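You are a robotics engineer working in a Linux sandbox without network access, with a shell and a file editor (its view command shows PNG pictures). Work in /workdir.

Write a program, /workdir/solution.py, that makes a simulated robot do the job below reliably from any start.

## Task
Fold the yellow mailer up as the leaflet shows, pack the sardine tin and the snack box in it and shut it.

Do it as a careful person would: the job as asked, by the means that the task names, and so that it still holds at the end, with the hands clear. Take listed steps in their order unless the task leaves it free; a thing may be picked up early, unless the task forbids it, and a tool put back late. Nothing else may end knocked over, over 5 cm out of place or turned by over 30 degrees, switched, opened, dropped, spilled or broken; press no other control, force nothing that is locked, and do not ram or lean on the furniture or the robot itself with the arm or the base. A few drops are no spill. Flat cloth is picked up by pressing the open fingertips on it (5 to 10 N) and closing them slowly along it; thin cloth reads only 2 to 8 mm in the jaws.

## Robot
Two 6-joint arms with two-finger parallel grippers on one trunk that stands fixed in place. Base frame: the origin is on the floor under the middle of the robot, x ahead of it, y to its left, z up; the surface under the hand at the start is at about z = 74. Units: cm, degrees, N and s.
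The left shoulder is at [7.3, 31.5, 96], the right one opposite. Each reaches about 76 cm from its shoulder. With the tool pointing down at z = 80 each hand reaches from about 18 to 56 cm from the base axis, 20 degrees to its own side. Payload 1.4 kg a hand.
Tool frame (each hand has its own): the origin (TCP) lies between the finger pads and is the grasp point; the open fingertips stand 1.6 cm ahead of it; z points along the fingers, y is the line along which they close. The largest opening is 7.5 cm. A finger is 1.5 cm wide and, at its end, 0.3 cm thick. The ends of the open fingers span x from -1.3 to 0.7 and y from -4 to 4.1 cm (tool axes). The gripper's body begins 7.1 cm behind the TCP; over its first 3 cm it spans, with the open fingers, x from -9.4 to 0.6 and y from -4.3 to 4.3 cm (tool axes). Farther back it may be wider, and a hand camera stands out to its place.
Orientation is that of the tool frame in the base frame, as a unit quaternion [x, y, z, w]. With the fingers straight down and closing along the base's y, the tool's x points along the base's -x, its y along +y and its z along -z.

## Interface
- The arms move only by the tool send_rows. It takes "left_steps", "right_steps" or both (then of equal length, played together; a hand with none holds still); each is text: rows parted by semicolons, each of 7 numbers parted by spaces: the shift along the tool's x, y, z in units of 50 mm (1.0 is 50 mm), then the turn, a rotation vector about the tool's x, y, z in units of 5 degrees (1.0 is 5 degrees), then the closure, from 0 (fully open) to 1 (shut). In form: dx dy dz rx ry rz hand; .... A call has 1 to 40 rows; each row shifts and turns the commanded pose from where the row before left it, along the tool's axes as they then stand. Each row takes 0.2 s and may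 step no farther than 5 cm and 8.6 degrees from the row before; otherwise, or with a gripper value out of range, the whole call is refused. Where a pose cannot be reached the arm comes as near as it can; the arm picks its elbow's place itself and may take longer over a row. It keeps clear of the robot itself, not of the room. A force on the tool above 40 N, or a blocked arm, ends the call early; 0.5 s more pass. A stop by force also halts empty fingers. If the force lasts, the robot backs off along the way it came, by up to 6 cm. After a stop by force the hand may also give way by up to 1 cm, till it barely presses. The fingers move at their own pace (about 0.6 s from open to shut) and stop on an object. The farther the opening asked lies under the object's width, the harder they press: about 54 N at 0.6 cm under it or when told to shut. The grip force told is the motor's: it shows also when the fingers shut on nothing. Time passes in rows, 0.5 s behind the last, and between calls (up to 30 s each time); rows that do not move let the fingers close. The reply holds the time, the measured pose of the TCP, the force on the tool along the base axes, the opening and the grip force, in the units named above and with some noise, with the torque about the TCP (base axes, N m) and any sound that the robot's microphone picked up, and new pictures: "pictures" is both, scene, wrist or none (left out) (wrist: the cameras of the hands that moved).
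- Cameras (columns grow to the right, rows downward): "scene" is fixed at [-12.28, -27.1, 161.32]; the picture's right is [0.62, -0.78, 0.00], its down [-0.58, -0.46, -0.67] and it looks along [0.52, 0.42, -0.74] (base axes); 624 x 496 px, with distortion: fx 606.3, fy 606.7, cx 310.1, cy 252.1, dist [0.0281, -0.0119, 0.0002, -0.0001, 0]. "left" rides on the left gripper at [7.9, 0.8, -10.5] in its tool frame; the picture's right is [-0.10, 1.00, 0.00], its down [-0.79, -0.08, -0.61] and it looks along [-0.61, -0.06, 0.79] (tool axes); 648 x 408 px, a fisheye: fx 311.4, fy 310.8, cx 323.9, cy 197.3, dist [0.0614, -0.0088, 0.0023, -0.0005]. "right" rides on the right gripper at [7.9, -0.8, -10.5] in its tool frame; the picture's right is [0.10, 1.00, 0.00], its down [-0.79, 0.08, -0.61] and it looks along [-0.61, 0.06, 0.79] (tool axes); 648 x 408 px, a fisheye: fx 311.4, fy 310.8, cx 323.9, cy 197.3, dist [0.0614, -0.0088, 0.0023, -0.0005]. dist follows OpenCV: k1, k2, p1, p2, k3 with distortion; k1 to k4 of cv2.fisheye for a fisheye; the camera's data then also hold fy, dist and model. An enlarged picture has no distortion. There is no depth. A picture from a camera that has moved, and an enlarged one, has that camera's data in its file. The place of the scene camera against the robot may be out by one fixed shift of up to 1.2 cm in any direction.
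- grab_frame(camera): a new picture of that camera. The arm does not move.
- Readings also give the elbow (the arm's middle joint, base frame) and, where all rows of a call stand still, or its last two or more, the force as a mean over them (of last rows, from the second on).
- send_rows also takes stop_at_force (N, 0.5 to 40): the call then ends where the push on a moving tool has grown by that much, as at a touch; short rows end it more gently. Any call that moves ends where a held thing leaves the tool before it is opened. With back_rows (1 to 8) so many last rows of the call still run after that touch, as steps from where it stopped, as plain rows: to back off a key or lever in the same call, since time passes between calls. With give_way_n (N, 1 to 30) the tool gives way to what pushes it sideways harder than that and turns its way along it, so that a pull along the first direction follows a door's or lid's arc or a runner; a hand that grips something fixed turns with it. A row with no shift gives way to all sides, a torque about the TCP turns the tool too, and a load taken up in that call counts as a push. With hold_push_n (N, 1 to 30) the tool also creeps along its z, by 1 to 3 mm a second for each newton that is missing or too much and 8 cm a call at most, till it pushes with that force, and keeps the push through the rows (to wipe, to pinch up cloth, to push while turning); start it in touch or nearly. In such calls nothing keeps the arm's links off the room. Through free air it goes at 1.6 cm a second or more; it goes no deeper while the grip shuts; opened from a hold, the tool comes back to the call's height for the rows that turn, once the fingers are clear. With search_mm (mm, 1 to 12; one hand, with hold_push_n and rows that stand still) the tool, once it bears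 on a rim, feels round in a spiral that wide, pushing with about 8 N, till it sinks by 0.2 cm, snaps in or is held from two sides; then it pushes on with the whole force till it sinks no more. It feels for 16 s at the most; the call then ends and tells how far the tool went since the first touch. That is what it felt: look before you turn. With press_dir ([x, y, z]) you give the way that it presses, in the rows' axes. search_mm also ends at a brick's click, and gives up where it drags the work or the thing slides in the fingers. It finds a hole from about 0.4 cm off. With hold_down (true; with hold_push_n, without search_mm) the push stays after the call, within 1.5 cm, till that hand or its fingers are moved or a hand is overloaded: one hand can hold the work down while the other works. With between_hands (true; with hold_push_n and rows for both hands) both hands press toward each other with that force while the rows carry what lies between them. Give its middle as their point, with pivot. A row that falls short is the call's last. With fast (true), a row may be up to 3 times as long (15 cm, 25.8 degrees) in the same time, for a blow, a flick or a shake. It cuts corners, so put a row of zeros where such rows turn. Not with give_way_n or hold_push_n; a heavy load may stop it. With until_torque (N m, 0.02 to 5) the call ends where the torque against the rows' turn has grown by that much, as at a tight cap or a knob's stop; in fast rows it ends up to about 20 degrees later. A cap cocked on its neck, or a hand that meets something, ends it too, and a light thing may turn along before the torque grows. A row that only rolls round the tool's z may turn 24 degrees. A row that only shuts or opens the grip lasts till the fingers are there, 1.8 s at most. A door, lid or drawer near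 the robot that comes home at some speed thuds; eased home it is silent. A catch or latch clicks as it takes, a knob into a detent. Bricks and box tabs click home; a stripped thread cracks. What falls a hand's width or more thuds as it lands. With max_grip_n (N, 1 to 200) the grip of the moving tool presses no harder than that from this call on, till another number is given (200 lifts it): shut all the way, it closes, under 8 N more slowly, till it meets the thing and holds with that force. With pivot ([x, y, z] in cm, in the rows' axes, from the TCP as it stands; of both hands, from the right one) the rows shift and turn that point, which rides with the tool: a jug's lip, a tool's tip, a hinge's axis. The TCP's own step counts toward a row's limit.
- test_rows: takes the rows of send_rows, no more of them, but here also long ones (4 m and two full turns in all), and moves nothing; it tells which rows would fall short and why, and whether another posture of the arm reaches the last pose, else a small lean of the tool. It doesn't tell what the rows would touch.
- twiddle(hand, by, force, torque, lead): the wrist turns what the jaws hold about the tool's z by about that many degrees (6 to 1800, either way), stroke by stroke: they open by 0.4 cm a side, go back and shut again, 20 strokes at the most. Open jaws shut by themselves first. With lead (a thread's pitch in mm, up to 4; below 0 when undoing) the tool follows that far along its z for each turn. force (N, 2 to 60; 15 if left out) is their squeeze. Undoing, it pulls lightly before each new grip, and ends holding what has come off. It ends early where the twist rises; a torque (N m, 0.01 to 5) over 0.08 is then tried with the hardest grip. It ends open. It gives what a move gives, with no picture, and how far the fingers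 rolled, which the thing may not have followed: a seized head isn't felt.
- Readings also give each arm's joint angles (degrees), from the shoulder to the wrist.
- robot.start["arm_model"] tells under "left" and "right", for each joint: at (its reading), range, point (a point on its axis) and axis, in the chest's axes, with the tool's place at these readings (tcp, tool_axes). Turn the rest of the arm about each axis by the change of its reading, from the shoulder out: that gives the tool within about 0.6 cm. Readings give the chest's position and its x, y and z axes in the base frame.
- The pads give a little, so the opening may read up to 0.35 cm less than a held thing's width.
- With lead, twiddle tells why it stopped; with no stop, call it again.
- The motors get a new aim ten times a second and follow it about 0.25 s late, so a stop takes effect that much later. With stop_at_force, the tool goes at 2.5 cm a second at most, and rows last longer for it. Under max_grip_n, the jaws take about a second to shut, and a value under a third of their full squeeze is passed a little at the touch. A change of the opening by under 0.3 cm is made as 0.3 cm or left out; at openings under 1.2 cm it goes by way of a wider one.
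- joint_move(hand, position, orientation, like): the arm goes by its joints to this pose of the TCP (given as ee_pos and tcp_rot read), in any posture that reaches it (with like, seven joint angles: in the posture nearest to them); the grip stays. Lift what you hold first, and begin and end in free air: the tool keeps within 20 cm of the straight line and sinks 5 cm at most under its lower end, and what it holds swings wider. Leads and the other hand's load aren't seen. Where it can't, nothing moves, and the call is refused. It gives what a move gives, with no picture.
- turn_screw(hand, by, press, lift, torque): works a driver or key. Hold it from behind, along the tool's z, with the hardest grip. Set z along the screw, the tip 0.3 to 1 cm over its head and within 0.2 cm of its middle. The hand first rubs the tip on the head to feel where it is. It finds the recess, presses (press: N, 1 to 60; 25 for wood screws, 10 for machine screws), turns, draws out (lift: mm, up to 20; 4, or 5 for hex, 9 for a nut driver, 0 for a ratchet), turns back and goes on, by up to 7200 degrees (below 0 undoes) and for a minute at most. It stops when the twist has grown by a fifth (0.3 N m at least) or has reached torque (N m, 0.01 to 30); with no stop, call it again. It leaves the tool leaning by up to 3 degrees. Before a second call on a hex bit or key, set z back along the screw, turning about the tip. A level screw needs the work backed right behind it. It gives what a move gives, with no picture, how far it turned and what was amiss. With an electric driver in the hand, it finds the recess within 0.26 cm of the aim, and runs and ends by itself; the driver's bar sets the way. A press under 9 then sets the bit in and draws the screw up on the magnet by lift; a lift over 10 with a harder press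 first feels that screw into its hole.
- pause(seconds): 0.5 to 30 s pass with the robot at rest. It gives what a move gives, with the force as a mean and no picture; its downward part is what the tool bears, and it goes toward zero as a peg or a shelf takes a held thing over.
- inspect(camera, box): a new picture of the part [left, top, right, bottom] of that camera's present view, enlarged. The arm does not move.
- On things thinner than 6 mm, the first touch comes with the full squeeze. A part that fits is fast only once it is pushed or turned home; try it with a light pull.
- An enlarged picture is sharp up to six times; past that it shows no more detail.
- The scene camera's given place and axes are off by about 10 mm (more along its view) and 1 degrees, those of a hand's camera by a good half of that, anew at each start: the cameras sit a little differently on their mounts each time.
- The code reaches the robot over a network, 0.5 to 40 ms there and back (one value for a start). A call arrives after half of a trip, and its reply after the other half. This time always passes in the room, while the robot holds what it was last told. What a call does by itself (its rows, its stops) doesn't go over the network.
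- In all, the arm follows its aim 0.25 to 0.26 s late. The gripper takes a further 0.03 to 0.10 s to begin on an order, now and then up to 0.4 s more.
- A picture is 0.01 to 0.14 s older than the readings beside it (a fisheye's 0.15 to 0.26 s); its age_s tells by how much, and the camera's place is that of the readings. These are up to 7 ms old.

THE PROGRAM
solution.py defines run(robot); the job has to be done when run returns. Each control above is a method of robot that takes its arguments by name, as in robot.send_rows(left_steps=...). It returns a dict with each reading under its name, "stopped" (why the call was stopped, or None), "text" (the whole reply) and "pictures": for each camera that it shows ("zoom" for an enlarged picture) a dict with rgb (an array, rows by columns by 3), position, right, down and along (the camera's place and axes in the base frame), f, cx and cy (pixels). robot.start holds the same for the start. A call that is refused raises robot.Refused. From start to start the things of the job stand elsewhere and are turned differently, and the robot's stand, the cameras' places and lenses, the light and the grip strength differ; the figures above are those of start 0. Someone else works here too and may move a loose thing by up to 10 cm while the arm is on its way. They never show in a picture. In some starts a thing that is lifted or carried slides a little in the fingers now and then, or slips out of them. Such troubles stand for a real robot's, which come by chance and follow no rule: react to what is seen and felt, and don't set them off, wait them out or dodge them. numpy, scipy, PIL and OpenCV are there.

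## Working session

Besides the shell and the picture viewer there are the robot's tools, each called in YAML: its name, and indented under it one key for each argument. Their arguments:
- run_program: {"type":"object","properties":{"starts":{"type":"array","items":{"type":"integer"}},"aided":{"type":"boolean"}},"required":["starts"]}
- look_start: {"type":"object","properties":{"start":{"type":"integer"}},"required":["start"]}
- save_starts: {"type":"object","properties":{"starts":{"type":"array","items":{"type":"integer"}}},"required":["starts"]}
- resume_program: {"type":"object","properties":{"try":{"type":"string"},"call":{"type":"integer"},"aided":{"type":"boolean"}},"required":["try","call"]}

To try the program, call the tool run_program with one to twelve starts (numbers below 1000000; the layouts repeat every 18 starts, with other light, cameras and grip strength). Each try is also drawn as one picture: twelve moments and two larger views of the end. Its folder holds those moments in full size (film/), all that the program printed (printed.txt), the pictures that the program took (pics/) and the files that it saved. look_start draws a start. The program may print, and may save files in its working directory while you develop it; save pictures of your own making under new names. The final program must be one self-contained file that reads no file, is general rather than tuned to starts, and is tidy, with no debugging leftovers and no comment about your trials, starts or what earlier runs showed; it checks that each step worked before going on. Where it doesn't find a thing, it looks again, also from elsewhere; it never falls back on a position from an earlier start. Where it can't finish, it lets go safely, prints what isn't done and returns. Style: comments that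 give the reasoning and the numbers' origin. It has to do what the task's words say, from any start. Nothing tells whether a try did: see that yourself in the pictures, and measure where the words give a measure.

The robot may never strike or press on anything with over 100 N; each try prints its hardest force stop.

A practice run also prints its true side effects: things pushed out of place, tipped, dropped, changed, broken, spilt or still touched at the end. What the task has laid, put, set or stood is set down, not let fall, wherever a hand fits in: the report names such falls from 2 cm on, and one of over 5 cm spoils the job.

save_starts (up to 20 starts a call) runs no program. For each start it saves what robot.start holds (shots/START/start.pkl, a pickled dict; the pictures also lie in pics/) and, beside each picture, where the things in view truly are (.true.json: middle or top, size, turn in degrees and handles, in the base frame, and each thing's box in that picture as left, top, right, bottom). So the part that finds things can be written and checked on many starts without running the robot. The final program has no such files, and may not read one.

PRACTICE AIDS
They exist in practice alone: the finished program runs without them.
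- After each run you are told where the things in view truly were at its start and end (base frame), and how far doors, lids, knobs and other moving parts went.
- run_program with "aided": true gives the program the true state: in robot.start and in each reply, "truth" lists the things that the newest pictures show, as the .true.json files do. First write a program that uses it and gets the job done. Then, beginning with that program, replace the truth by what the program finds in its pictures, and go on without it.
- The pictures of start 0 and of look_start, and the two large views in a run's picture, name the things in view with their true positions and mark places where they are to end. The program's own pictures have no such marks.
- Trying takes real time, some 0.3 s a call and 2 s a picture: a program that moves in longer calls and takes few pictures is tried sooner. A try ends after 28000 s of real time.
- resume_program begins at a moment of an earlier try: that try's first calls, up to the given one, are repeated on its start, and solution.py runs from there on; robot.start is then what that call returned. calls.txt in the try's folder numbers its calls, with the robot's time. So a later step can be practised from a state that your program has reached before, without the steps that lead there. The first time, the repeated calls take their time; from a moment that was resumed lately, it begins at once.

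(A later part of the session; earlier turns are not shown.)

```bash
cd /workdir && cat src/p4_ways.py && sed -n 1,300p src/p5_job.py
```

```text
# ---------------------------------------------------------------- strokes
# All in the mailer's frame and for the left hand; the right hand's are their mirror images.

def across(lean=0.0, pitch=0.0):
    """Jaws closing along X. The wrist leans to the hand's own side and, by pitch, toward the lid."""
    return rot(y=pitch) @ rot(-lean) @ rot(z=-90) @ DOWN


def along(lean=0.0, pitch=0.0):
    """The same with the jaws closing along Y."""
    return rot(-lean) @ rot(y=pitch) @ DOWN


def slanted(elevation, azimuth=0.0, spin=0.0):
    """Fingers coming in low from the side, the wrist swung toward the front by azimuth."""
    return rot(z=azimuth) @ along(90 - elevation) @ rot(z=-spin)


def finger(gap, side, x=0.1):
    """The inner edge of one finger's end. For across, side 1 is the finger nearer the lid."""
    return [x, side * gap / 2, 1.6]


def rolled(angle):
    """The floor tipped up about the back crease."""
    return about([HALF_X, 0, CARD / 2], rot(y=angle))


def heeled(angle):
    """The mailer tipped about the floor's edge on the hand's own side, which lifts the other side."""
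    return about([0, 10.32, 0], rot(-angle))


def overlook(swing, y=0, distance=20):
    """The camera looks at the whole mailer from 30 cm away, from the side and by swing from the front."""
    return way([1, y, 5], rot(z=swing) @ across(28), 7.5, pt=[-2, 0, distance]).but(pt=TIP)


def beside():
    """High beside the mailer: the way from one stroke to the next leads through here."""
    return way([-2, 27, 14], rot(z=30) @ across(30), 3)


def pinch(pitch, x=-5.4, z=CARD, gap=7.5, press=0):
    """One fingertip on the floor next to the front crease, the other beyond the front wall's edge."""
    return way([x, 3, z], across(0, pitch), gap, [0, 0, -press], finger(gap, 1))


def wall_grip(angle, gap=None, back=0.0):
    """The front wall between the pads. The hand leans to its own side to leave the middle free."""
    return way([-HALF_X, 4.2 + back * sind(42), 2.55 + back * cosd(42)], across(42), gap).moved(
        about([-HALF_X, 0, CARD / 2], rot(y=angle - 90)))


def lid_push(angle, r, y, off, elevation, azimuth):
    """Shut fingers behind the lid, r cm from the back crease."""
    return way(on_panel("back", {"back": angle}, HALF_X + r, y, off), slanted(elevation, azimuth), 0)


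# They go in flat under the wing and stand up as the lid comes over; the last column is the
# angle to which the holding hand leans the front wall meanwhile, to keep out of the lid's way.
LID_PUSH = [(50, 15, 9.8, 1.5, 17, 0, 105), (75, 14.3, 8.8, 1, 20, 3, 105), (100, 13, 8, 0.7, 28, 6, 90),
            (115, 12, 7.5, 0.6, 40, 8, 75), (128, 11, 7.5, 0.5, 52, 10, 60), (138, 9.6, 7.5, 0.4, 58, 10, 50),
            (147, 8.5, 7.5, 0.3, 62, 10, 46)]


def back_ear_push(wall, angle, u, r, off, azimuth):
    """Shut fingers on the back ear, u cm from its crease and r cm above the floor."""
    point = on_panel("left back ear", {"back": wall, "left back ear": angle}, HALF_X + r, 10 + u, off)
    return way(point, slanted(30, azimuth, 10), 0)


def front_ear_push(angle, u, off, azimuth):
    point = on_panel("left front ear", {"front": 90, "left front ear": angle}, -HALF_X - 3, 10 + u, off)
    return way(point, slanted(42, azimuth, -90), 0)


# A crease keeps a little over half of its greatest bend, so the ears go to 160 to stay at 90.
# The back ear is pushed low down, where the push doesn't bend its wall back.
BACK_EAR = [(0, 8, 1.5, 1.8, 2), (0, 4.2, 1.5, 1.8, 2), (30, 4.2, 1.5, 0.8, 10), (60, 4.2, 1.5, 0.6, 18),
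            (90, 4.2, 1.4, 0.4, 25), (120, 4.2, 1.4, 0.3, 28), (145, 4.3, 1.4, 0.4, 30), (160, 4.4, 1.4, 0.5, 32)]
FRONT_EAR = [(0, 8, 1.6, 5), (0, 4, 1.6, 5), (30, 4.1, 0.6, 5), (60, 4.2, 0.6, 3), (90, 4.2, 0.6, 0),
             (120, 4.2, 0.5, -3), (145, 4.3, 0.4, -6), (160, 4.4, 0.3, -8)]


def side_push(outer, over, u, off, lean, gap, pitch, x):
    """The leading finger under the inner wall, u cm from its crease; over is the bend of both top creases."""
    top = min(0.72 * over, 92)
    point = on_panel("left inner", {"left outer": outer, "left top": top, "left inner": over - top}, x, 17.31 + u, off)
    return way(point, along(lean, pitch), gap, [0, 0, -3 * (over > 80)], finger(gap, -1))


# The shut fingers raise the side; then they open, so that the trailing one stays outside the
# outer wall while the leading one draws the inner wall over and down.
SIDE_PUSH = [(20, 0, 4.4, 1.5, 55, 0, -22, 1), (40, 0, 4.5, 0.7, 55, 0, -28, 1.5), (65, 0, 4.6, 0.3, 52, 0, -38, 2.2),
             (92, 0, 4.6, 0.1, 46, 3, -45, 2.5), (90, 35, 4.6, 0.1, 40, 6, -45, 2.5), (90, 65, 4.6, 0, 32, 7, -45, 2.5),
             (90, 90, 4.6, 0, 25, 7.2, -45, 2.5), (90, 112, 4.7, 0, 18, 6.5, -45, 2.5),
             (90, 135, 4.9, 0, 10, 5, -45, 2.5), (90, 152, 5.2, 0, 3, 3.8, -45, 2.5)]


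def side_catch(y):
    """For a side that has been bent before: the trailing finger raises the outer wall, the other passes over."""
    return way([2.5, y, 3.8], along(52, -45), 7.5, pt=finger(7.5, 1))


def side_grip(gap, z, y=9.9, press=0, pt=TIP):
    """The jaws astride the doubled side wall, so low that the palm lies just over its top."""
    return way([2.5, y, z], along(0, -45), gap).but(force=[0, 0, -press], pt=pt)


PALM = [0.6, 0, -7.1]


def wing_push(angle, u, off, gap, lid=0, push=0):
    """The finger nearer the front leads the wing round; the lid gives way by the angle lid meanwhile."""
    point = on_panel("left wing", {"back": 88.5, "lid": lid, "left wing": angle}, LID_CREASE + 5.2, 9.21 + u, off)
    return way(point, across(72), gap, [-push * cosd(angle), -push * sind(angle), 0], finger(gap, -1))


WING_PUSH = [(0, 8, 1.6, 5), (0, 4, 1.6, 5), (20, 4.2, 0.3, 6, 13, 4), (45, 4.2, 0.3, 7, 16, 4), (70, 4.2, 0.3, 7.5, 11, 4),
             (95, 4.1, 0.3, 7.5, 3, 4), (120, 4, 0.2, 6.2, 0, 4), (145, 4, 0.1, 4.2, 0, 4)]


def wing_pinch(gap):
    """The wing and the lid between the pads."""
    return way([6.3, 5.2, 11.6], across(72), gap)


def backstop(push=0.0):
    """Shut fingers behind the back wall, so that the mailer can't slide away from the lid's hand."""
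    return way([6.9, 1.2, 3.1], slanted(20), 0, [-push, 0, 0])


def lid_angles(lid, tuck=0):
    return {"back": 89.5, "lid": lid, "tuck": tuck}


def tuck_grip(angle, gap=None, back=0.0):
    """The tuck flap of the upright lid between the pads, turned to the angle."""
    lying = way([TUCK_CREASE + 3.3 + back * sind(35), 5.3 + back * cosd(35), CARD / 2], rot(y=90) @ across(55) @ rot(z=180), gap)
    return lying.moved(fold(lid_angles(0, angle))["tuck"]).but(torque=[0, -0.2 * angle / 80, 0])


def corner_pinch(lid, tuck, up=0, share=0.6, a=4.0, off=0.0):
    """The front fingertip on the tuck flap, the rear one on the lid a cm from their crease, or lifted by up.

    The force is a share of what the two creases' moments (up to 0.22 N m) ask for."""
    u = 3.7
    p = on_panel("tuck", lid_angles(lid, tuck), TUCK_CREASE + u, -3, off)
    d = on_panel("lid", lid_angles(lid, tuck), TUCK_CREASE - a, -3, off) - p
    gap, turn = min(7.5, length(d)), lid + tuck
    normal = np.interp(tuck, [41, 80, 110], [0, 16, 22]) / u
    lengthwise = (np.interp(lid, [0, 20, 70], [0, 16, 22]) - normal * (u + 11.92 * cosd(tuck))) / (11.92 * sind(tuck))
    force = [-share * (normal * cosd(turn) + lengthwise * sind(turn)), 0, 0.7 * (lengthwise * cosd(turn) - normal * sind(turn))]
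    return way(p, across(25, -np.degrees(np.arctan2(d[2], d[0])) - up), gap, force, finger(gap, -1, 0.6))


# First the front finger alone pushes, then both pinch the corner, which bends the flap far enough
# (105 degrees) for its end to pass inside the front wall.
CORNER = [(10, 45, 85), (20, 50, 70), (29, 55, 55), (35, 65, 40), (39, 80, 22), (42, 95, 8), (46, 105, 0, 0.5),
          (52, 107, 0, 0.3, 4.3), (58, 107, 0, 0.3, 4.6), (64, 107, 0, 0.3, 5), (69, 104, 0, 0.3, 5.5)]


def lid_drive(lid, x, z, gap, press):
    """The front fingertip waits at the rim while the hand pitches, so that the rear one takes the lid down."""
    height = CARD / 2 - (x - HALF_X) * cosd(lid - 0.5) - (z - 6.44) * sind(lid - 0.5)
    pitch = np.degrees(np.arccos(np.clip(height / gap, -1, 1))) - lid
    return way([x, -3, z], across(25, pitch), gap, [0, 0, -press], finger(gap, -1, 0.6))


DRIVE = [(75, -5.6, 7, 6, 2), (81, -6.2, 6.9, 6.3, 3), (85, -6.8, 6.6, 7.2, 3), (89, -7, 6.3, 7.5, 3)]


def lid_press(press, z=6.6):
    """Both fingertips on the shut lid, near its front edge."""
    return way([-3.5, 0, z], across(15), 2, [0, 0, -press])


# ---------------------------------------------------------------- the job

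# Views of the blank that tell most about the arms: the tool's lean away from the shoulder, its
# lean to the outside, its roll, and the distance from the TCP to the blank.
FIRST_VIEWS = [(-10, 0, 0, 17), (-10, -20, -50, 15), (-25, 30, 50, 15), (-25, 0, 100, 15)]
SECOND_VIEWS = [(-10, -20, -100, 15), (-25, 0, -100, 15), (-10, 30, -50, 15), (-30, 50, 60, 20), (-40, 30, 100, 15),
                (-10, 0, 100, 15)]
LOOKOUTS = (38, 20, 56)         # y of a hand that looks over the bench; it sees 7 cm farther in best
CARRY = 2.6         # cm over the bench: just enough to pass over the other item
# The hand's outermost points: the camera, the fingers' sloping backs, their outer sides and their ends.
HAND_CORNERS = np.array([[x, sign * y, z] for x, y, z in ((9.8, 1.5, -10.5), (9.8, 1.5, -13.5), (-9.4, 5, -5), (-4.6, 5, -2.7),
                                                          (0.7, 6.2, -5), (0, 4, 1.6)) for sign in (1, -1)])


class Job(Rig):

    def __init__(self, robot):
        super().__init__(robot)
        self.box = None                                 # the mailer's frame
        self.angles = dict.fromkeys(PANELS, 0.0)        # its creases
        self.holder = self.offset = None                # the arm that holds the front wall, and how exactly
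        self.items = [Item("sardine tin", "blue", (9.9, 5.1), 5.6, 25, False), Item("snack box", "red", (11.5, 5.2), 5.2, 9, True)]
        self.free = self.room = None                    # where the bench is bare, and how far that reaches
        self.views, self.places = [], []                # pictures of the flat blank, and where it lay for them

    # ---- moving in the mailer's frame

    def other(self, arm):
        return self.right if arm is self.left else self.left

    def placed(self, plan):
        return {arm: [(w if arm.sign > 0 else w.mirrored()).moved(self.box) for w in (ways if isinstance(ways, list) else [ways])]
                for arm, ways in plan.items()}

    def go(self, arm, ways, **options):
        return self.move(self.placed({arm: ways}), **options)

    def reach(self, arm, ways, **options):
        return self.settle(self.placed({arm: ways}), **options)

    def travel(self, arm, ways):
        self.fly(arm, self.placed({arm: ways})[arm])

    def wait(self, seconds):
        self.call("pause", seconds=seconds)

    def where(self, arm, point=TIP):
        """A point of the tool in the mailer's frame."""
        return apply(inv(self.box) @ arm.true(), point)

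    def rest(self, *arms):
        """High and to its own side, out of the other arm's way."""
        for arm in arms:
            w = way([30, 38 * arm.sign, TABLE + 20], rot(z=-30 * arm.sign) @ DOWN, 7.5)
            if length(arm.aim.point - w.point) > 0.5:
                self.fly(arm, w)

    # ---- looking

    def look(self, arm):
        self.move({arm: arm.aim}, still=2)          # the picture is a quarter of a second old
        return View(self.call("grab_frame", camera=arm.name)["pictures"][arm.name], arm)

    def look_from_scene(self):
        return View(self.call("grab_frame", camera="scene")["pictures"]["scene"])

    def viewpoint(self, arm, target, lean, aside, roll, distance):
        toward = np.degrees(np.arctan2(target[1] - 30 * arm.sign, target[0] - 6))
        R = rot(z=toward) @ rot(y=lean) @ rot(-aside * arm.sign) @ rot(z=roll * arm.sign) @ DOWN
        return way(target, R, 7.5, pt=[-4, 0, distance]).but(pt=TIP)

    def look_out(self, y):
        arm, w = self.left if y > 0 else self.right, way([40, abs(y), TABLE + 25], rot(z=abs(y) / 2) @ across(8, -10), 7.5)
        self.rest(self.other(arm))
        self.fly(arm, w if y > 0 else w.mirrored())
        return self.look(arm)

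    def search(self):
        pictures = self.robot.start["pictures"]
        self.views = [View(pictures["scene"])] + [View(pictures[arm.name], arm) for arm in self.arms]
        self.views += [self.look_out(38), self.look_out(-38)]
        self.rest(self.right)
        self.views.append(self.look_from_scene())
        self.box = find_blank(self.views)
        if self.box is None:
            raise Trouble("the mailer is not to be seen")

    def survey(self, viewpoints):
        """Both cameras look at the flat blank from several sides, to learn where the hands truly are."""
        self.places.append(self.box)
        for arm in self.arms:
            for viewpoint in viewpoints:
                targets = [self.box[:3, 3] * (1 - t) + t * np.array([38, 5 * arm.sign, TABLE]) for t in (0, 0.4, 0.8)]
                ways = [w for w in (self.viewpoint(arm, p + [2, 0, 0], *viewpoint) for p in targets) if arm.margin(w) > 6]
                if not ways:
                    continue
                self.fly(arm, ways[0])
                view = self.look(arm)
                self.views.append(view)
                fit = fit_outline(view, self.box, {}, [3, 3, 3, 6, 6, 6], {}, (48, 24, 12, 6, 3))
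                if fit.count >= 90:
                    view.blank = inv(view.camera) @ fit.frame, len(self.places) - 1
            self.rest(arm)
        self.places, self.misses = calibrate(self.arms, self.views, self.places)
        self.box = self.places[-1]

    def measure(self, view, loose):
        """Fits the mailer's model to the picture; if that fails from where it should be, then from places round it."""
        spread = [2, 2, 0.1, 0.3, 0.3, 5]
        for dx, dy, turn in sorted(product((0, -4, 4), (0, -4, 4), (0, -14, 14)), key=np.count_nonzero):
            frame = fit_outline(view, self.box @ flat(dx, dy, turn, 0), self.angles, spread, loose, (32, 16, 8)).frame
            fit = self.fit = fit_outline(view, frame, scan_angles(view, frame, self.angles, loose), spread, loose, (16, 8, 4))
            if fit.count > 50 and fit.share > 0.55:
                self.box, self.angles = flat(*fit.frame[:2, 3], heading(fit.frame)), fit.angles
                return True
        return False

    def locate(self, arm, *creases, y=0):
        """Looks at the mailer (at its side, with y), and corrects its frame and the angles of these creases."""
        swing = np.interp(self.box[0, 3], [31, 39], [5, 35])
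        for w in (overlook(swing, y), overlook(swing - 20, y, 24)):
            self.fly(arm, (w if arm.sign > 0 else w.mirrored()).moved(pose(self.box[:3, 3])))
            if self.measure(self.look(arm), dict.fromkeys(creases, 6)):
                return self.holder and self.note_grip()
        raise Trouble("the mailer is not where it should be")

    def require(self, crease, least):
        if self.angles[crease] < least:
            raise Trouble(f"the {crease} crease is bent by only {self.angles[crease]:.0f} degrees")

    # ---- holding and moving the mailer

    def farthest(self, turn):
        """The greatest x at which the flat blank, so turned, keeps 1.5 cm off what stands behind it."""
        return self.room["far"] - 1.5 - (EDGE_POINT @ rot(z=turn)[0]).max()

    def drag(self, x, y, turn):
        """A fingertip of each hand presses on a side wall of the flat blank, and together they slide it."""
        def touch(frame, arm, z=CARD, press=0):
            w = way([0, 0, z], rot(z=20) @ across(25), 0, [0, 0, -press], [0.65, 0, 1.6])
            return (w if arm.sign > 0 else w.mirrored()).moved(pose(apply(frame, [3, 13.5 * arm.sign, 0])))

        for arm in self.arms:
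            self.fly(arm, touch(self.box, arm, 9))
        self.settle({arm: touch(self.box, arm, 1) for arm in self.arms})
        self.move({arm: touch(self.box, arm, press=5) for arm in self.arms}, step=0.2, still=1)
        places = np.linspace([*self.box[:2, 3], heading(self.box)], [x, y, turn], 2 + int(abs(turn - heading(self.box)) / 8))
        track = [flat(min(x, self.farthest(turn)), y, turn) for x, y, turn in places[1:]]
        plan = {arm: [arm.aim] + [touch(frame, arm, press=5) for frame in track] for arm in self.arms}
        for ways in plan.values():      # each hand also pulls against the bench's friction, some 0.6 of its push
            for a, b in zip(ways, ways[1:]):
                b.force += 3 * (b.point - a.point) / max(0.3, length(b.point - a.point))
        self.settle(plan, step=0.8, within=0.5)
        self.box = track[-1]
        self.move({arm: [touch(self.box, arm), touch(self.box, arm, 9)] for arm in self.arms})
        self.rest(*self.arms)

    def bring(self, x, y, turn):
        """Drags the blank till it lies there; the fingers may slip on it."""
        goal = min(x, self.farthest(turn)), y
        for _ in range(4):
            self.drag(*goal, turn)
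            self.locate(self.right, "front")
            self.rest(self.right)
            if length(self.box[:2, 3] - goal) < 1.8 and abs(heading(self.box) - turn) < 7:
                return
        raise Trouble("the blank doesn't follow the fingers")

    def implied(self):
        """The mailer's frame as the holding hand's pose implies it."""
        grip = wall_grip(self.angles["front"]) if self.holder.sign > 0 else wall_grip(self.angles["front"]).mirrored()
        frame, crease = self.holder.true() @ inv(grip.T), [-HALF_X, grip.point[1], CARD / 2]
        turn = np.degrees(np.arctan2(-frame[0, 1], frame[1, 1]))
        return flat(*(apply(frame, crease) - rot(z=turn) @ crease)[:2], turn)

    def note_grip(self):
        self.offset = inv(self.box) @ self.implied()

    def follow(self):
        self.box = self.implied() @ inv(self.offset)

    def held(self, angle=90, motion=np.eye(4)):
        """The holding hand's way for the front wall at this angle and the mailer so moved."""
        self.angles["front"] = angle
        return wall_grip(angle).moved(motion @ (self.offset if self.holder.sign > 0 else MIRROR @ self.offset @ MIRROR))

    def take_hold(self, arm):
        gap = 3 if self.angles["front"] > 85 else 5.8
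        angle = min(90, self.angles["front"] + 15)
        over = wall_grip(angle, gap).moved(about([-HALF_X, 0, 0], rot(y=angle - 90)) @ pose([0, 0, 6]) @ about([-HALF_X, 0, 0], rot(y=90 - angle)))
        self.travel(arm, [over.moved(pose([0, 3, 6])), over])
        self.reach(arm, wall_grip(angle, gap), step=2)
        self.jaws(arm, 0)
        if not 0.1 < arm.opening < 0.5:
            raise Trouble("the front wall is not between the fingers")
        self.holder, self.angles["front"] = arm, angle
        self.note_grip()

    def let_go(self):
        arm = self.holder
        self.reach(arm, self.held())
        self.follow()
        self.jaws(arm, 2.8)
        self.holder = None
        self.go(arm, wall_grip(90, back=12))

    def carry(self, x, y, turn, angle=90):
        lifted = self.held(angle, pose([0, 0, 0.4]))
        self.go(self.holder, lifted)
        self.box = flat(x, y, turn)
        self.go(self.holder, lifted, step=1, turn=2)
        self.reach(self.holder, self.held(angle))
        self.follow()

    def work_place(self, arm):
        """The mailer's y at which the arm has room to come in low from its side."""
        return np.clip(self.room["left"] - 42, -12, -2) if arm is self.left else np.clip(self.room["right"] + 39, 2, 8)

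    def hold_for(self, arm, x, y=None, turn=None, angle=90):
        """The other hand holds the mailer where this one can work on it."""
        if self.holder is arm:
            self.let_go()
            self.travel(arm, beside())
        if self.holder is None:
            self.locate(self.other(arm))
            self.take_hold(self.other(arm))
        self.carry(x, self.work_place(arm) if y is None else y, -2 * arm.sign if turn is None else turn, angle)

    # ---- folding

    def raise_front_wall(self):
        """A flat wall can't be got under. So the jaws span it from crease to edge and tip it up, a little more each time."""
        arm = self.left
        for _ in range(10):
            self.locate(self.right, "front")
            self.rest(self.right)
            if self.angles["front"] > 52:
                return
            tip = 28 if self.angles["front"] < 5 else 48
            self.travel(arm, pinch(-4.5, z=9))
            self.reach(arm, pinch(-4.5, z=1))
            self.go(arm, pinch(-4.5, press=25), step=0.1)
            self.jaws(arm, 2, 12)
            gap = arm.opening
            x = self.where(arm, pinch(0, gap=gap).pt)[0]
            self.go(arm, pinch(tip, x, gap=gap, press=25 - tip / 5).but(gap=2), turn=3)
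            self.wait(4)
            self.angles["front"] = 0.55 * self.angles["front"] + (12 if tip < 40 else 24 if gap > 5.5 else 48)
            self.go(arm, [pinch(0, x, press=10), pinch(0, z=0.8)], max_grip_n=200)
            self.travel(arm, pinch(0, z=9))
            self.rest(arm)
        raise Trouble("the front wall stays down")

    def break_back_crease(self):
        """One hand pins the back wall while the other tips the floor up; laid down again, the lid stands off the bench."""
        arm = self.right
        if self.holder:
            self.carry(min(38.5, self.farthest(-2)), -2, -2)
        else:
            self.bring(38.5, -2, -2)
            self.take_hold(self.left)
            self.reach(self.left, self.held())
        self.locate(arm, "back")
        pin = way([9.7, 6.5, CARD], across(25), 0)
        self.travel(arm, [beside(), pin.moved(pose([0, 6, 10]))])
        self.reach(arm, pin.moved(pose([0, 0, 1])))
        self.go(arm, pin.but(force=[0, 0, -16]), step=0.15)
        # The front wall leans outward meanwhile, which keeps its hand off the other one.
        ways = [self.held(wall, rolled(floor)) for floor, wall in ((12, 78), (25, 66), (40, 56), (55, 48), (70, 44))]
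        self.go(self.holder, ways, step=1.5, turn=3)
        self.wait(8)
        self.go(self.holder, ways[3:1:-1], step=1.5, turn=3)
        self.go(arm, [pin, pin.moved(pose([-1, 13, 11]))])
        self.go(self.holder, ways[1::-1], step=1.5, turn=3)
        self.reach(self.holder, self.held())
        self.follow()
        self.angles["back"] = 28
        self.locate(arm, "back")
        self.require("back", 18)

    def raise_back_wall(self):
        """The lid is pushed over to 145 degrees and kept there, so that the back wall stays nearly upright."""
        arm = self.right
        self.hold_for(arm, 41, turn=-15, angle=100)
        self.locate(arm, "back")
        start = self.angles["back"] + 2
        entry = [lid_push(start, 15, y, 2.2, 16, 0) for y in (17.5, 10.5)]
        self.travel(arm, [beside(), entry[0].moved(pose([-3, 3, 6]))])
        self.reach(arm, entry[0])
        self.go(arm, entry[1], step=1.5)
        rows = [row for row in LID_PUSH if row[0] > start + 10]
        last = lid_push(149, 8.3, 7.5, 0, 62, 10).but(force=[-1.5, 0, -3])
        self.move(self.placed({arm: [lid_push(*row[:6]) for row in rows] + [last],
                               self.holder: [self.held(row[6]) for row in rows]}), step=1.5, turn=4)
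        self.wait(20)
        rows = LID_PUSH[-2:0:-1]
        self.move(self.placed({arm: [lid_push(*row[:6]) for row in rows],
                               self.holder: [self.held(min(90, row[6])) for row in rows]}), step=2)
```

```bash
cd /workdir && sed -n 300,665p src/p5_job.py
```

```text
                               self.holder: [self.held(min(90, row[6])) for row in rows]}), step=2)
        self.go(arm, lid_push(75, 14.3, 20, 1, 20, 3))
        self.reach(self.holder, self.held())
        self.follow()
        self.angles["back"] = 80
        self.travel(arm, beside())
        self.locate(arm, "back")
        self.require("back", 73)

    def fold_ears(self, arm):
        self.hold_for(arm, 39)
        self.locate(arm, "back")
        self.travel(arm, [beside(), way([-8, 19, 6], slanted(42, 5, -90), 0)])
        ways = [front_ear_push(*row) for row in FRONT_EAR]
        self.reach(arm, ways[0])
        self.go(arm, ways[1:], step=1.5, still=12)
        self.go(arm, ways[-2:3:-1] + [way([-1, 14, 5], slanted(42, 0, -90))], step=2)
        self.angles[arm.name + " front ear"] = 88
        self.follow()
        self.travel(arm, [way([-1, 20, 9], slanted(42, 0, -60)), way([9, 22, 7], slanted(30, 2, 10))])
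        ways = [back_ear_push(self.angles["back"], *row) for row in BACK_EAR]
        self.reach(arm, ways[0])
        self.go(arm, ways[1:], step=1.5, still=12)
        self.go(arm, ways[-2:3:-1] + [way([0, 14, 4], slanted(30, 20, 10)), way([2, 19, 5], slanted(28, 8, 5))], step=2)
        self.angles[arm.name + " back ear"] = 88
        self.follow()
        self.travel(arm, beside())
        ears = arm.name + " front ear", arm.name + " back ear"
        self.locate(arm, "back", *ears, y=7)
        for ear in ears:
            self.require(ear, 62)

    def straighten_back_wall(self, arm):
        """An ear can't be rolled in while its wall leans by more than 8 degrees."""
        ways = [way([x, y, 3.5], slanted(24), 0) for x, y in ((9.5, 18), (9.5, 8.5), (6.5, 8.5))]
        self.travel(arm, [beside(), way([9.5, 19, 7], slanted(32), 0)])
        self.go(arm, ways[:2])
        self.go(arm, ways[2].but(force=[-3, 0, 0]), step=0.5)
        self.wait(5)
        self.go(arm, ways[1::-1])
        self.angles["back"] = 84
        self.follow()

    def roll_side(self, arm):
        creases = [f"{arm.name} {name}" for name in ("outer", "inner", "top")]
        if self.angles[creases[0]]:         # an earlier attempt may have left it bent
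            self.hold_for(arm, 39)
            self.locate(arm, "back", *creases, y=7)
        if self.angles["back"] < 86:
            self.straighten_back_wall(arm)
        else:
            self.travel(arm, beside())
        ways = [side_push(*row) for row in SIDE_PUSH]
        if self.angles[creases[1]] + self.angles[creases[2]] > 55:
            ways = [side_catch(y) for y in (22, 10.8)] + ways[6:]
            self.travel(arm, ways[0])
        else:
            self.travel(arm, way([1, 27, 6], along(58, -22), 0))
            self.go(self.holder, self.held(90, heeled(10)), step=1, turn=2)
            self.reach(arm, way([1, 26, 1.2], along(58, -22)))
            self.go(arm, way([1, 21.8, 1.2], along(58, -22)))
        self.angles.update(zip(creases, (48, 55, 35)))          # as it springs back unless it is locked
        # The front wall leans out a little: from 91 degrees on, its edge lies under the side's top.
        self.move(self.placed({arm: ways[0], self.holder: self.held(87)}), step=1, turn=2)
        for w in ways[1:]:
            self.go(arm, w, step=1.5)
        self.reach(arm, side_grip(3.2, 1.2, 9.3, press=3), step=0.7, within=0.5, tries=2)
        self.lock_side(arm)
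        self.jaws(arm, 3)
        self.go(arm, side_grip(3, 9).moved(pose([-2.5, 0, 0])))
        self.angles.update({f"{arm.name} {name}": 90 for name in ("front ear", "back ear", "outer", "top", "inner")}, back=88.5)
        self.reach(self.holder, self.held())
        self.follow()
        self.travel(arm, beside())

    def lock_side(self, arm):
        """The jaws fold the wall double. Then a light grip guides it while the palm presses its tabs into their slots."""
        clicks = self.clicks
        for front in (87, 84, 89):
            self.go(self.holder, self.held(front))
            self.go(arm, side_grip(0, 1.2), still=2, max_grip_n=200)
            if not 0.65 < arm.opening < 1.05:
                raise Trouble(f"the {arm.name} wall doesn't fold double")
            self.jaws(arm, 0, 10)
            for press in (10, 17, 23):
                self.go(arm, side_grip(0, 0.8, press=press, pt=PALM), step=0.3, still=2)
            self.go(arm, side_grip(0, 1.6), step=0.5)
            if self.clicks > clicks:
                return
        raise Trouble(f"the {arm.name} tabs don't click")

    def fold_wing(self, arm):
        self.hold_for(arm, 40.5, -2 * arm.sign)
        self.locate(arm, "lid")
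        aside = way([2, 22, 12], across(65), 5)
        self.travel(arm, [beside(), aside])
        ways = [wing_push(*row) for row in WING_PUSH]
        self.reach(arm, ways[0])
        self.go(arm, ways[1:], step=1.5)
        self.go(arm, wing_pinch(3.2), step=1, still=1)
        self.jaws(arm, 1.7, 20)
        self.wait(4)
        self.go(arm, [wing_push(*row[:4]) for row in WING_PUSH[:4:-1]] + [wing_push(60, 5, 0.6, 7.5), aside], step=1.5, max_grip_n=200)
        self.angles[arm.name + " wing"] = 93
        self.follow()
        self.travel(arm, beside())
        self.locate(arm, arm.name + " wing")
        self.require(arm.name + " wing", 75)

    def place_backstop(self, arm):
        self.travel(arm, [beside(), way([10, 19, 8], slanted(20), 0), backstop().moved(pose([3, 14, 1])), backstop().moved(pose([2, 0, 0.5]))])
        self.reach(arm, backstop(), step=1)

    def remove_backstop(self, arm):
        self.travel(arm, [backstop().moved(pose([2, 0, 0.5])), backstop().moved(pose([3, 14, 1])), way([10, 19, 8], slanted(20)), beside()])

    def fold_tuck(self, arm):
        if self.holder:
            self.carry(41, -2.5, -4)
            self.let_go()
        self.place_backstop(self.other(arm))
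        self.locate(arm, "lid", "tuck")
        self.travel(arm, [tuck_grip(0, 4, 7).moved(pose([-5, 3, 0])), tuck_grip(0, 4, 5)])
        self.reach(arm, tuck_grip(0, 4))
        self.jaws(arm, 0, 30)
        if not 0.1 < arm.opening < 0.5:
            raise Trouble("the tuck flap is not between the fingers")
        self.go(arm, [tuck_grip(angle) for angle in (20, 40, 60, 80)], turn=4)
        self.wait(3)
        self.go(arm, [tuck_grip(angle).but(torque=[0, 0, 0]) for angle in (60, 44)], turn=4)
        self.jaws(arm, 3)
        self.go(arm, tuck_grip(44, 3, 9).but(torque=[0, 0, 0]))
        self.angles["tuck"] = 41

    def shut(self, arm):
        prop = self.other(arm)
        self.travel(arm, [way([-3, 8, 26], slanted(45, 25, -30), 7.5), corner_pinch(0, 41, 100, off=3)])
        self.reach(arm, corner_pinch(0, 41, 100, off=1))
        box, propped = self.box, self.where(prop)[0]
        for w in [corner_pinch(*row) for row in CORNER] + [lid_drive(*row) for row in DRIVE]:
            self.box = box @ pose([apply(inv(box) @ prop.true(), TIP)[0] - propped, 0, 0])
            self.settle(self.placed({arm: w, prop: backstop(max(0, w.force[0])).moved(inv(self.box) @ box)}),
                        tries=2, within=0.45, gain=0.6, step=1, turn=4)
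        # The front fingertip may be caught behind the rim, so the hand comes off before it presses the lid home.
        arm.trim = np.zeros(6)
        self.move({arm: arm.aim.but(force=[0, 0, 0]).moved(pose([0, 0, 4]))}, step=1)
        self.reach(arm, lid_press(0, 10))
        for press in (6, 14):
            self.go(arm, lid_press(press), step=1, still=2)
        self.go(arm, lid_press(0, 8))
        self.remove_backstop(prop)
        self.angles.update(lid=90, tuck=90)
        self.locate(arm, "lid", "tuck")
        self.require("lid", 86)

    # ---- the goods

    def hunt(self, item, views=()):
        """Finds the item in these pictures, or else by looking round, first where it was last."""
        found = [f for f in (find_item(view, item) for view in views) if f]
        last = 0 if item.frame is None else item.frame[1, 3]
        for y in sorted((sign * y for y in LOOKOUTS for sign in (1, -1)), key=lambda y: abs(y - 7 * np.sign(y) - last)):
            if not found:
                found = [f for f in (find_item(view, item) for view in (self.look_out(y), self.look_from_scene())) if f]
        if not found:
            raise Trouble(f"the {item.name} is not to be seen")
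        item.frame = min(found, key=lambda f: f[1])[0]

    def awkward(self, arm, ways):
        """Infinite if a pose is out of reach or at the robot's body; else the more the hand may hit, the higher."""
        corners = np.concatenate([apply(w.T, HAND_CORNERS) for w in ways])
        margin = min(arm.margin(w) for w in ways)
        if margin < 4 or (corners[:, 0] + 9 * (np.abs(corners[:, 1]) > 42)).min() < 17.5:
            return np.inf
        low = corners[corners[:, 2] < TABLE + 12]
        return 10 / margin + (1 - map_coordinates(self.free, [low[:, 0] - MAP_X[0], low[:, 1] - MAP_Y[0]], order=1)).sum()

    def slide(self, item):
        """An item that no hand can take is drawn nearer by the fingertips."""
        top = item.frame[:3, 3] + [0, 0, 2]
        arm = self.left if top[1] > 0 else self.right
        shift = np.array([46, 24 * arm.sign, top[2]]) - top
        shift *= min(1, 14 / length(shift))
        choices = []
        for lean in (0, 20, 42):
            for roll in (0, 45, -45, 90, -90):
                touch = way(top, self.viewpoint(arm, top, -lean, 0, 0, 0).T[:3, :3] @ rot(z=roll), 2.2)
                choices.append([touch.moved(pose(d)) for d in ([0, 0, 7], [0, 0, 0.7], [0, 0, 0], shift, shift + [0, 0, 7])])
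        ways = min(choices, key=lambda ways: self.awkward(arm, ways))
        if self.awkward(arm, ways) == np.inf:
            raise Trouble(f"the {item.name} is out of reach")
        self.fly(arm, ways[0])
        seen = find_item(self.look(arm), item, expected=True)
        if seen and length(seen[0][:2, 3] - top[:2]) > 1:
            item.frame = seen[0]
            return
        self.settle({arm: ways[1]})
        self.move({arm: ways[2].but(force=[0, 0, -4])}, step=0.2)
        self.move({arm: ways[3].but(force=[0, 0, -4])}, step=1)
        self.move({arm: [ways[3], ways[4]]})
        item.frame = pose(shift) @ item.frame
        self.hunt(item, [self.look(arm)])

    def pick(self, item):
        """Takes the item by its long sides and gives the arm and its lean, or None if it has to try again."""
        def grasp(turn, lean, back):
            """Drawn back, the hand also stands off to its camera's side, which brings the item to the picture's middle."""
            w = way([0, 0, 0.55 + 0.6 * sind(lean)], rot(z=turn) @ along(0, -lean), 7.5).moved(item.frame)
            return w.but(T=w.T @ pose([np.interp(back, [3.5, 5.5, 11], [0, 1.5, 3]), 0, -back]))

        cost, arm, turn, lean = min(((self.awkward(arm, [grasp(turn, lean, back) for back in (0, 11)]) + abs(lean - 15) / 30 - arm.sign,
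                                      arm, turn, lean) for arm in self.arms for turn in (0, 180) for lean in (0, 15, 30, 42)),
                                    key=lambda choice: choice[0])
        if cost == np.inf:
            return self.slide(item)
        self.rest(self.other(arm))
        for back in (11, 5.5):          # it may have been moved while the arm was on its way
            self.fly(arm, grasp(turn, lean, back))
            seen = find_item(self.look(arm), item, expected=True)
            if not seen:
                self.rest(arm)
                return self.hunt(item, [self.look(arm)])
            change = inv(item.frame) @ seen[0]
            item.frame = seen[0] @ flat(0, 0, 180 * (change[0, 0] < 0), 0)
            if length(change[:2, 3]) > 3 or abs(change[0, 1]) > sind(12):
                return None
        self.settle({arm: grasp(turn, lean, 3.5)})
        self.settle({arm: grasp(turn, lean, 0)}, step=1.5)
        self.jaws(arm, 0, item.grip)
        if abs(arm.opening - item.width + 0.1) < 0.4:
            return arm, lean
        self.release(arm, 7.5)

    def release(self, arm, gap):
        self.jaws(arm, gap)
        up = arm.aim.but(force=[0, 0, 0]).moved(pose([0, 0, 8]))
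        self.move({arm: up if arm.margin(up) > 4 else up.but(T=arm.aim.T @ pose([0, 0, -8]))})

    def deliver(self, item, route):
        """Carries the item along route(arm, lean) and sets it down at its end. Gives the arm that did."""
        for _ in range(10):
            held = self.pick(item)
            if not held:
                continue
            arm, (*path, down) = held[0], route(*held)
            try:
                self.move({arm: [arm.aim.moved(pose([0, 0, CARRY]))] + path}, step=2.5, turn=5)
                self.settle({arm: path[-1]})
                self.settle({arm: down.moved(pose([0, 0, 1.1]))}, step=1.5)
                self.move({arm: down.but(force=[0, 0, -2])}, step=0.4, still=1)
                if arm.opening < item.width - 0.6:
                    raise Trouble("the fingers are empty")
            except Trouble:
                item.frame = flat(*arm.true()[:2, 3], 0)
                self.release(arm, 7.5)
                self.rest(arm)
                self.hunt(item, [self.look(arm)])
                continue
            self.release(arm, item.width + 0.7)
            item.frame = flat(*down.point[:2], heading(down.T))
            return arm
        raise Trouble(f"the {item.name} can't be got hold of")

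    def park(self, item, y):
        """The left hand lays it on the free bench to the far left. What it can't reach is first put in the middle."""
        def bare(x):
            return self.free[int(x - 7 - MAP_X[0]):int(x + 11 - MAP_X[0]), int(y - 5 - MAP_Y[0]):int(y + 6 - MAP_Y[0])].mean()

        def route(arm, lean):
            x = max(range(30, 41), key=lambda x: bare(x) - 0.002 * abs(x - 33))
            points = [(36, 25, CARRY), (x, 38, CARRY), (x, y, CARRY), (x, y, 0)] if arm is self.left else [(38, -2, CARRY), (38, -2, 0.1)]
            return [way([px, py, TABLE + 0.3 + z], along(0, -lean)) for px, py, z in points]

        for _ in range(3):
            if self.deliver(item, route) is self.left:
                return
        raise Trouble(f"the {item.name} stays in the way")

    def pack(self, item, level):
        if self.holder:
            self.carry(40, -3, 0)
            self.let_go()
        self.rest(self.right)
        self.locate(self.left, "lid")
        self.rest(self.left)

        def route(arm, lean):
            ways = [way([x, y, z], across(lean, -4)) for x, y, z in ((-3, 30, CARRY), (-2.5, 19, 9), (-2, 0, 9), (0, 0, 9), (0, 0, level + 0.3))]
            return self.placed({arm: ways})[arm]

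        arm = self.deliver(item, route)
        self.travel(arm, [way([-4, 0, 13], across(20, -4)), beside()])

    # ---- all in order

    def measure_room(self):
        """How far the bench is free: ahead, to the left and to the right."""
        cells = np.stack(np.meshgrid(MAP_X, MAP_Y, indexing="ij"), -1)
        bare = seen = 0
        for view in self.views:         # the steeper a view, the more it counts
            weight = 1 / (1 + (length(cells - view.camera[:2, 3]) / (view.camera[2, 3] - TABLE)) ** 2)
            bare, seen = bare + weight * view.from_above(view.green), seen + weight * view.from_above(~(view.dark | view.yellow))
        free = (bare > 0.65 * seen) | (cv2.dilate(footprint(self.box).astype(np.uint8), np.ones((5, 5))) > 0)
        for item in self.items:
            free |= length(cells - item.frame[:2, 3]) < 8.5
        free = cv2.morphologyEx(free.astype(np.float32), cv2.MORPH_CLOSE, np.ones((3, 3)))
        self.free = cv2.blur(cv2.morphologyEx(free, cv2.MORPH_OPEN, np.ones((7, 7))), (3, 3))      # narrow gaps don't count
        ahead = self.free[:, np.abs(MAP_Y) < 24].mean(1)
        aside = self.free[(MAP_X > 42) & (MAP_X < 58)].mean(0)
        self.room = {"far": min(MAP_X[(MAP_X > 56) & (ahead < 0.93)], default=MAP_X[-1]),
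                     "left": min(MAP_Y[(MAP_Y > 20) & (aside < 0.85)], default=MAP_Y[-1]),
                     "right": max(MAP_Y[(MAP_Y < -20) & (aside < 0.5)], default=MAP_Y[0])}

    def prepare(self):
        self.search()
        self.survey(FIRST_VIEWS)
        for item in self.items:
            self.hunt(item, self.views[::-1])
        self.measure_room()
        for item, y in zip(self.items, (47, 58)):
            self.park(item, y)
        self.rest(self.left)
        self.locate_blank()
        # Turned so, the front wall can be tipped up across the left arm's plane, well clear of the robot.
        self.bring(40, -2, 50)
        self.survey(SECOND_VIEWS)

    def locate_blank(self):
        arm = self.left if self.box[1, 3] > -5 else self.right
        self.fly(arm, self.viewpoint(arm, self.box[:3, 3] + [2, 0, 0], -20, 0, 0, 18))
        self.measure(self.look(arm), {})
        self.rest(arm)

    def steps(self):
        left, right, (tin, snack) = self.left, self.right, self.items
        return [("clear the blank", self.prepare), ("raise the front wall", self.raise_front_wall),
                ("crease the back wall", self.break_back_crease), ("raise the back wall", self.raise_back_wall),
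                ("fold in the right ears", self.fold_ears, right), ("lock the right wall", self.roll_side, right),
                ("fold in the left ears", self.fold_ears, left), ("lock the left wall", self.roll_side, left),
                ("pack the sardine tin", self.pack, tin, CARD), ("pack the snack box", self.pack, snack, CARD + 2),
                ("fold in the right wing", self.fold_wing, right), ("fold in the left wing", self.fold_wing, left),
                ("fold in the tuck flap", self.fold_tuck, left), ("shut the lid", self.shut, left)]

    def withdraw(self, arm):
        """From wherever a step broke off: the push ends, the jaws let go, and the hand backs out along its fingers."""
        if arm.opening > arm.aim.gap + 0.15:
            self.jaws(arm, min(7.5, arm.opening + 1.5))
        arm.trim, here = np.zeros(6), Way(arm.true(), arm.aim.gap)
        for back in (12, 8, 4, 0) if here.point[2] < TABLE + 19 else ():
            with suppress(Trouble):
                self.move({arm: here.but(T=pose([0, 0, back / 3]) @ here.T @ pose([0, 0, -back]))}, step=1.5, max_grip_n=200)
                break
        with suppress(Trouble):
            self.rest(arm)

    def attempt(self, what, step, *arguments):
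        for _ in range(4):
            try:
                step(*arguments)
                return True
            except Trouble as trouble:
                print(f"Trying to {what}: {trouble}.")
                for arm in self.arms:
                    if arm is not self.holder:
                        self.withdraw(arm)
        return False
```

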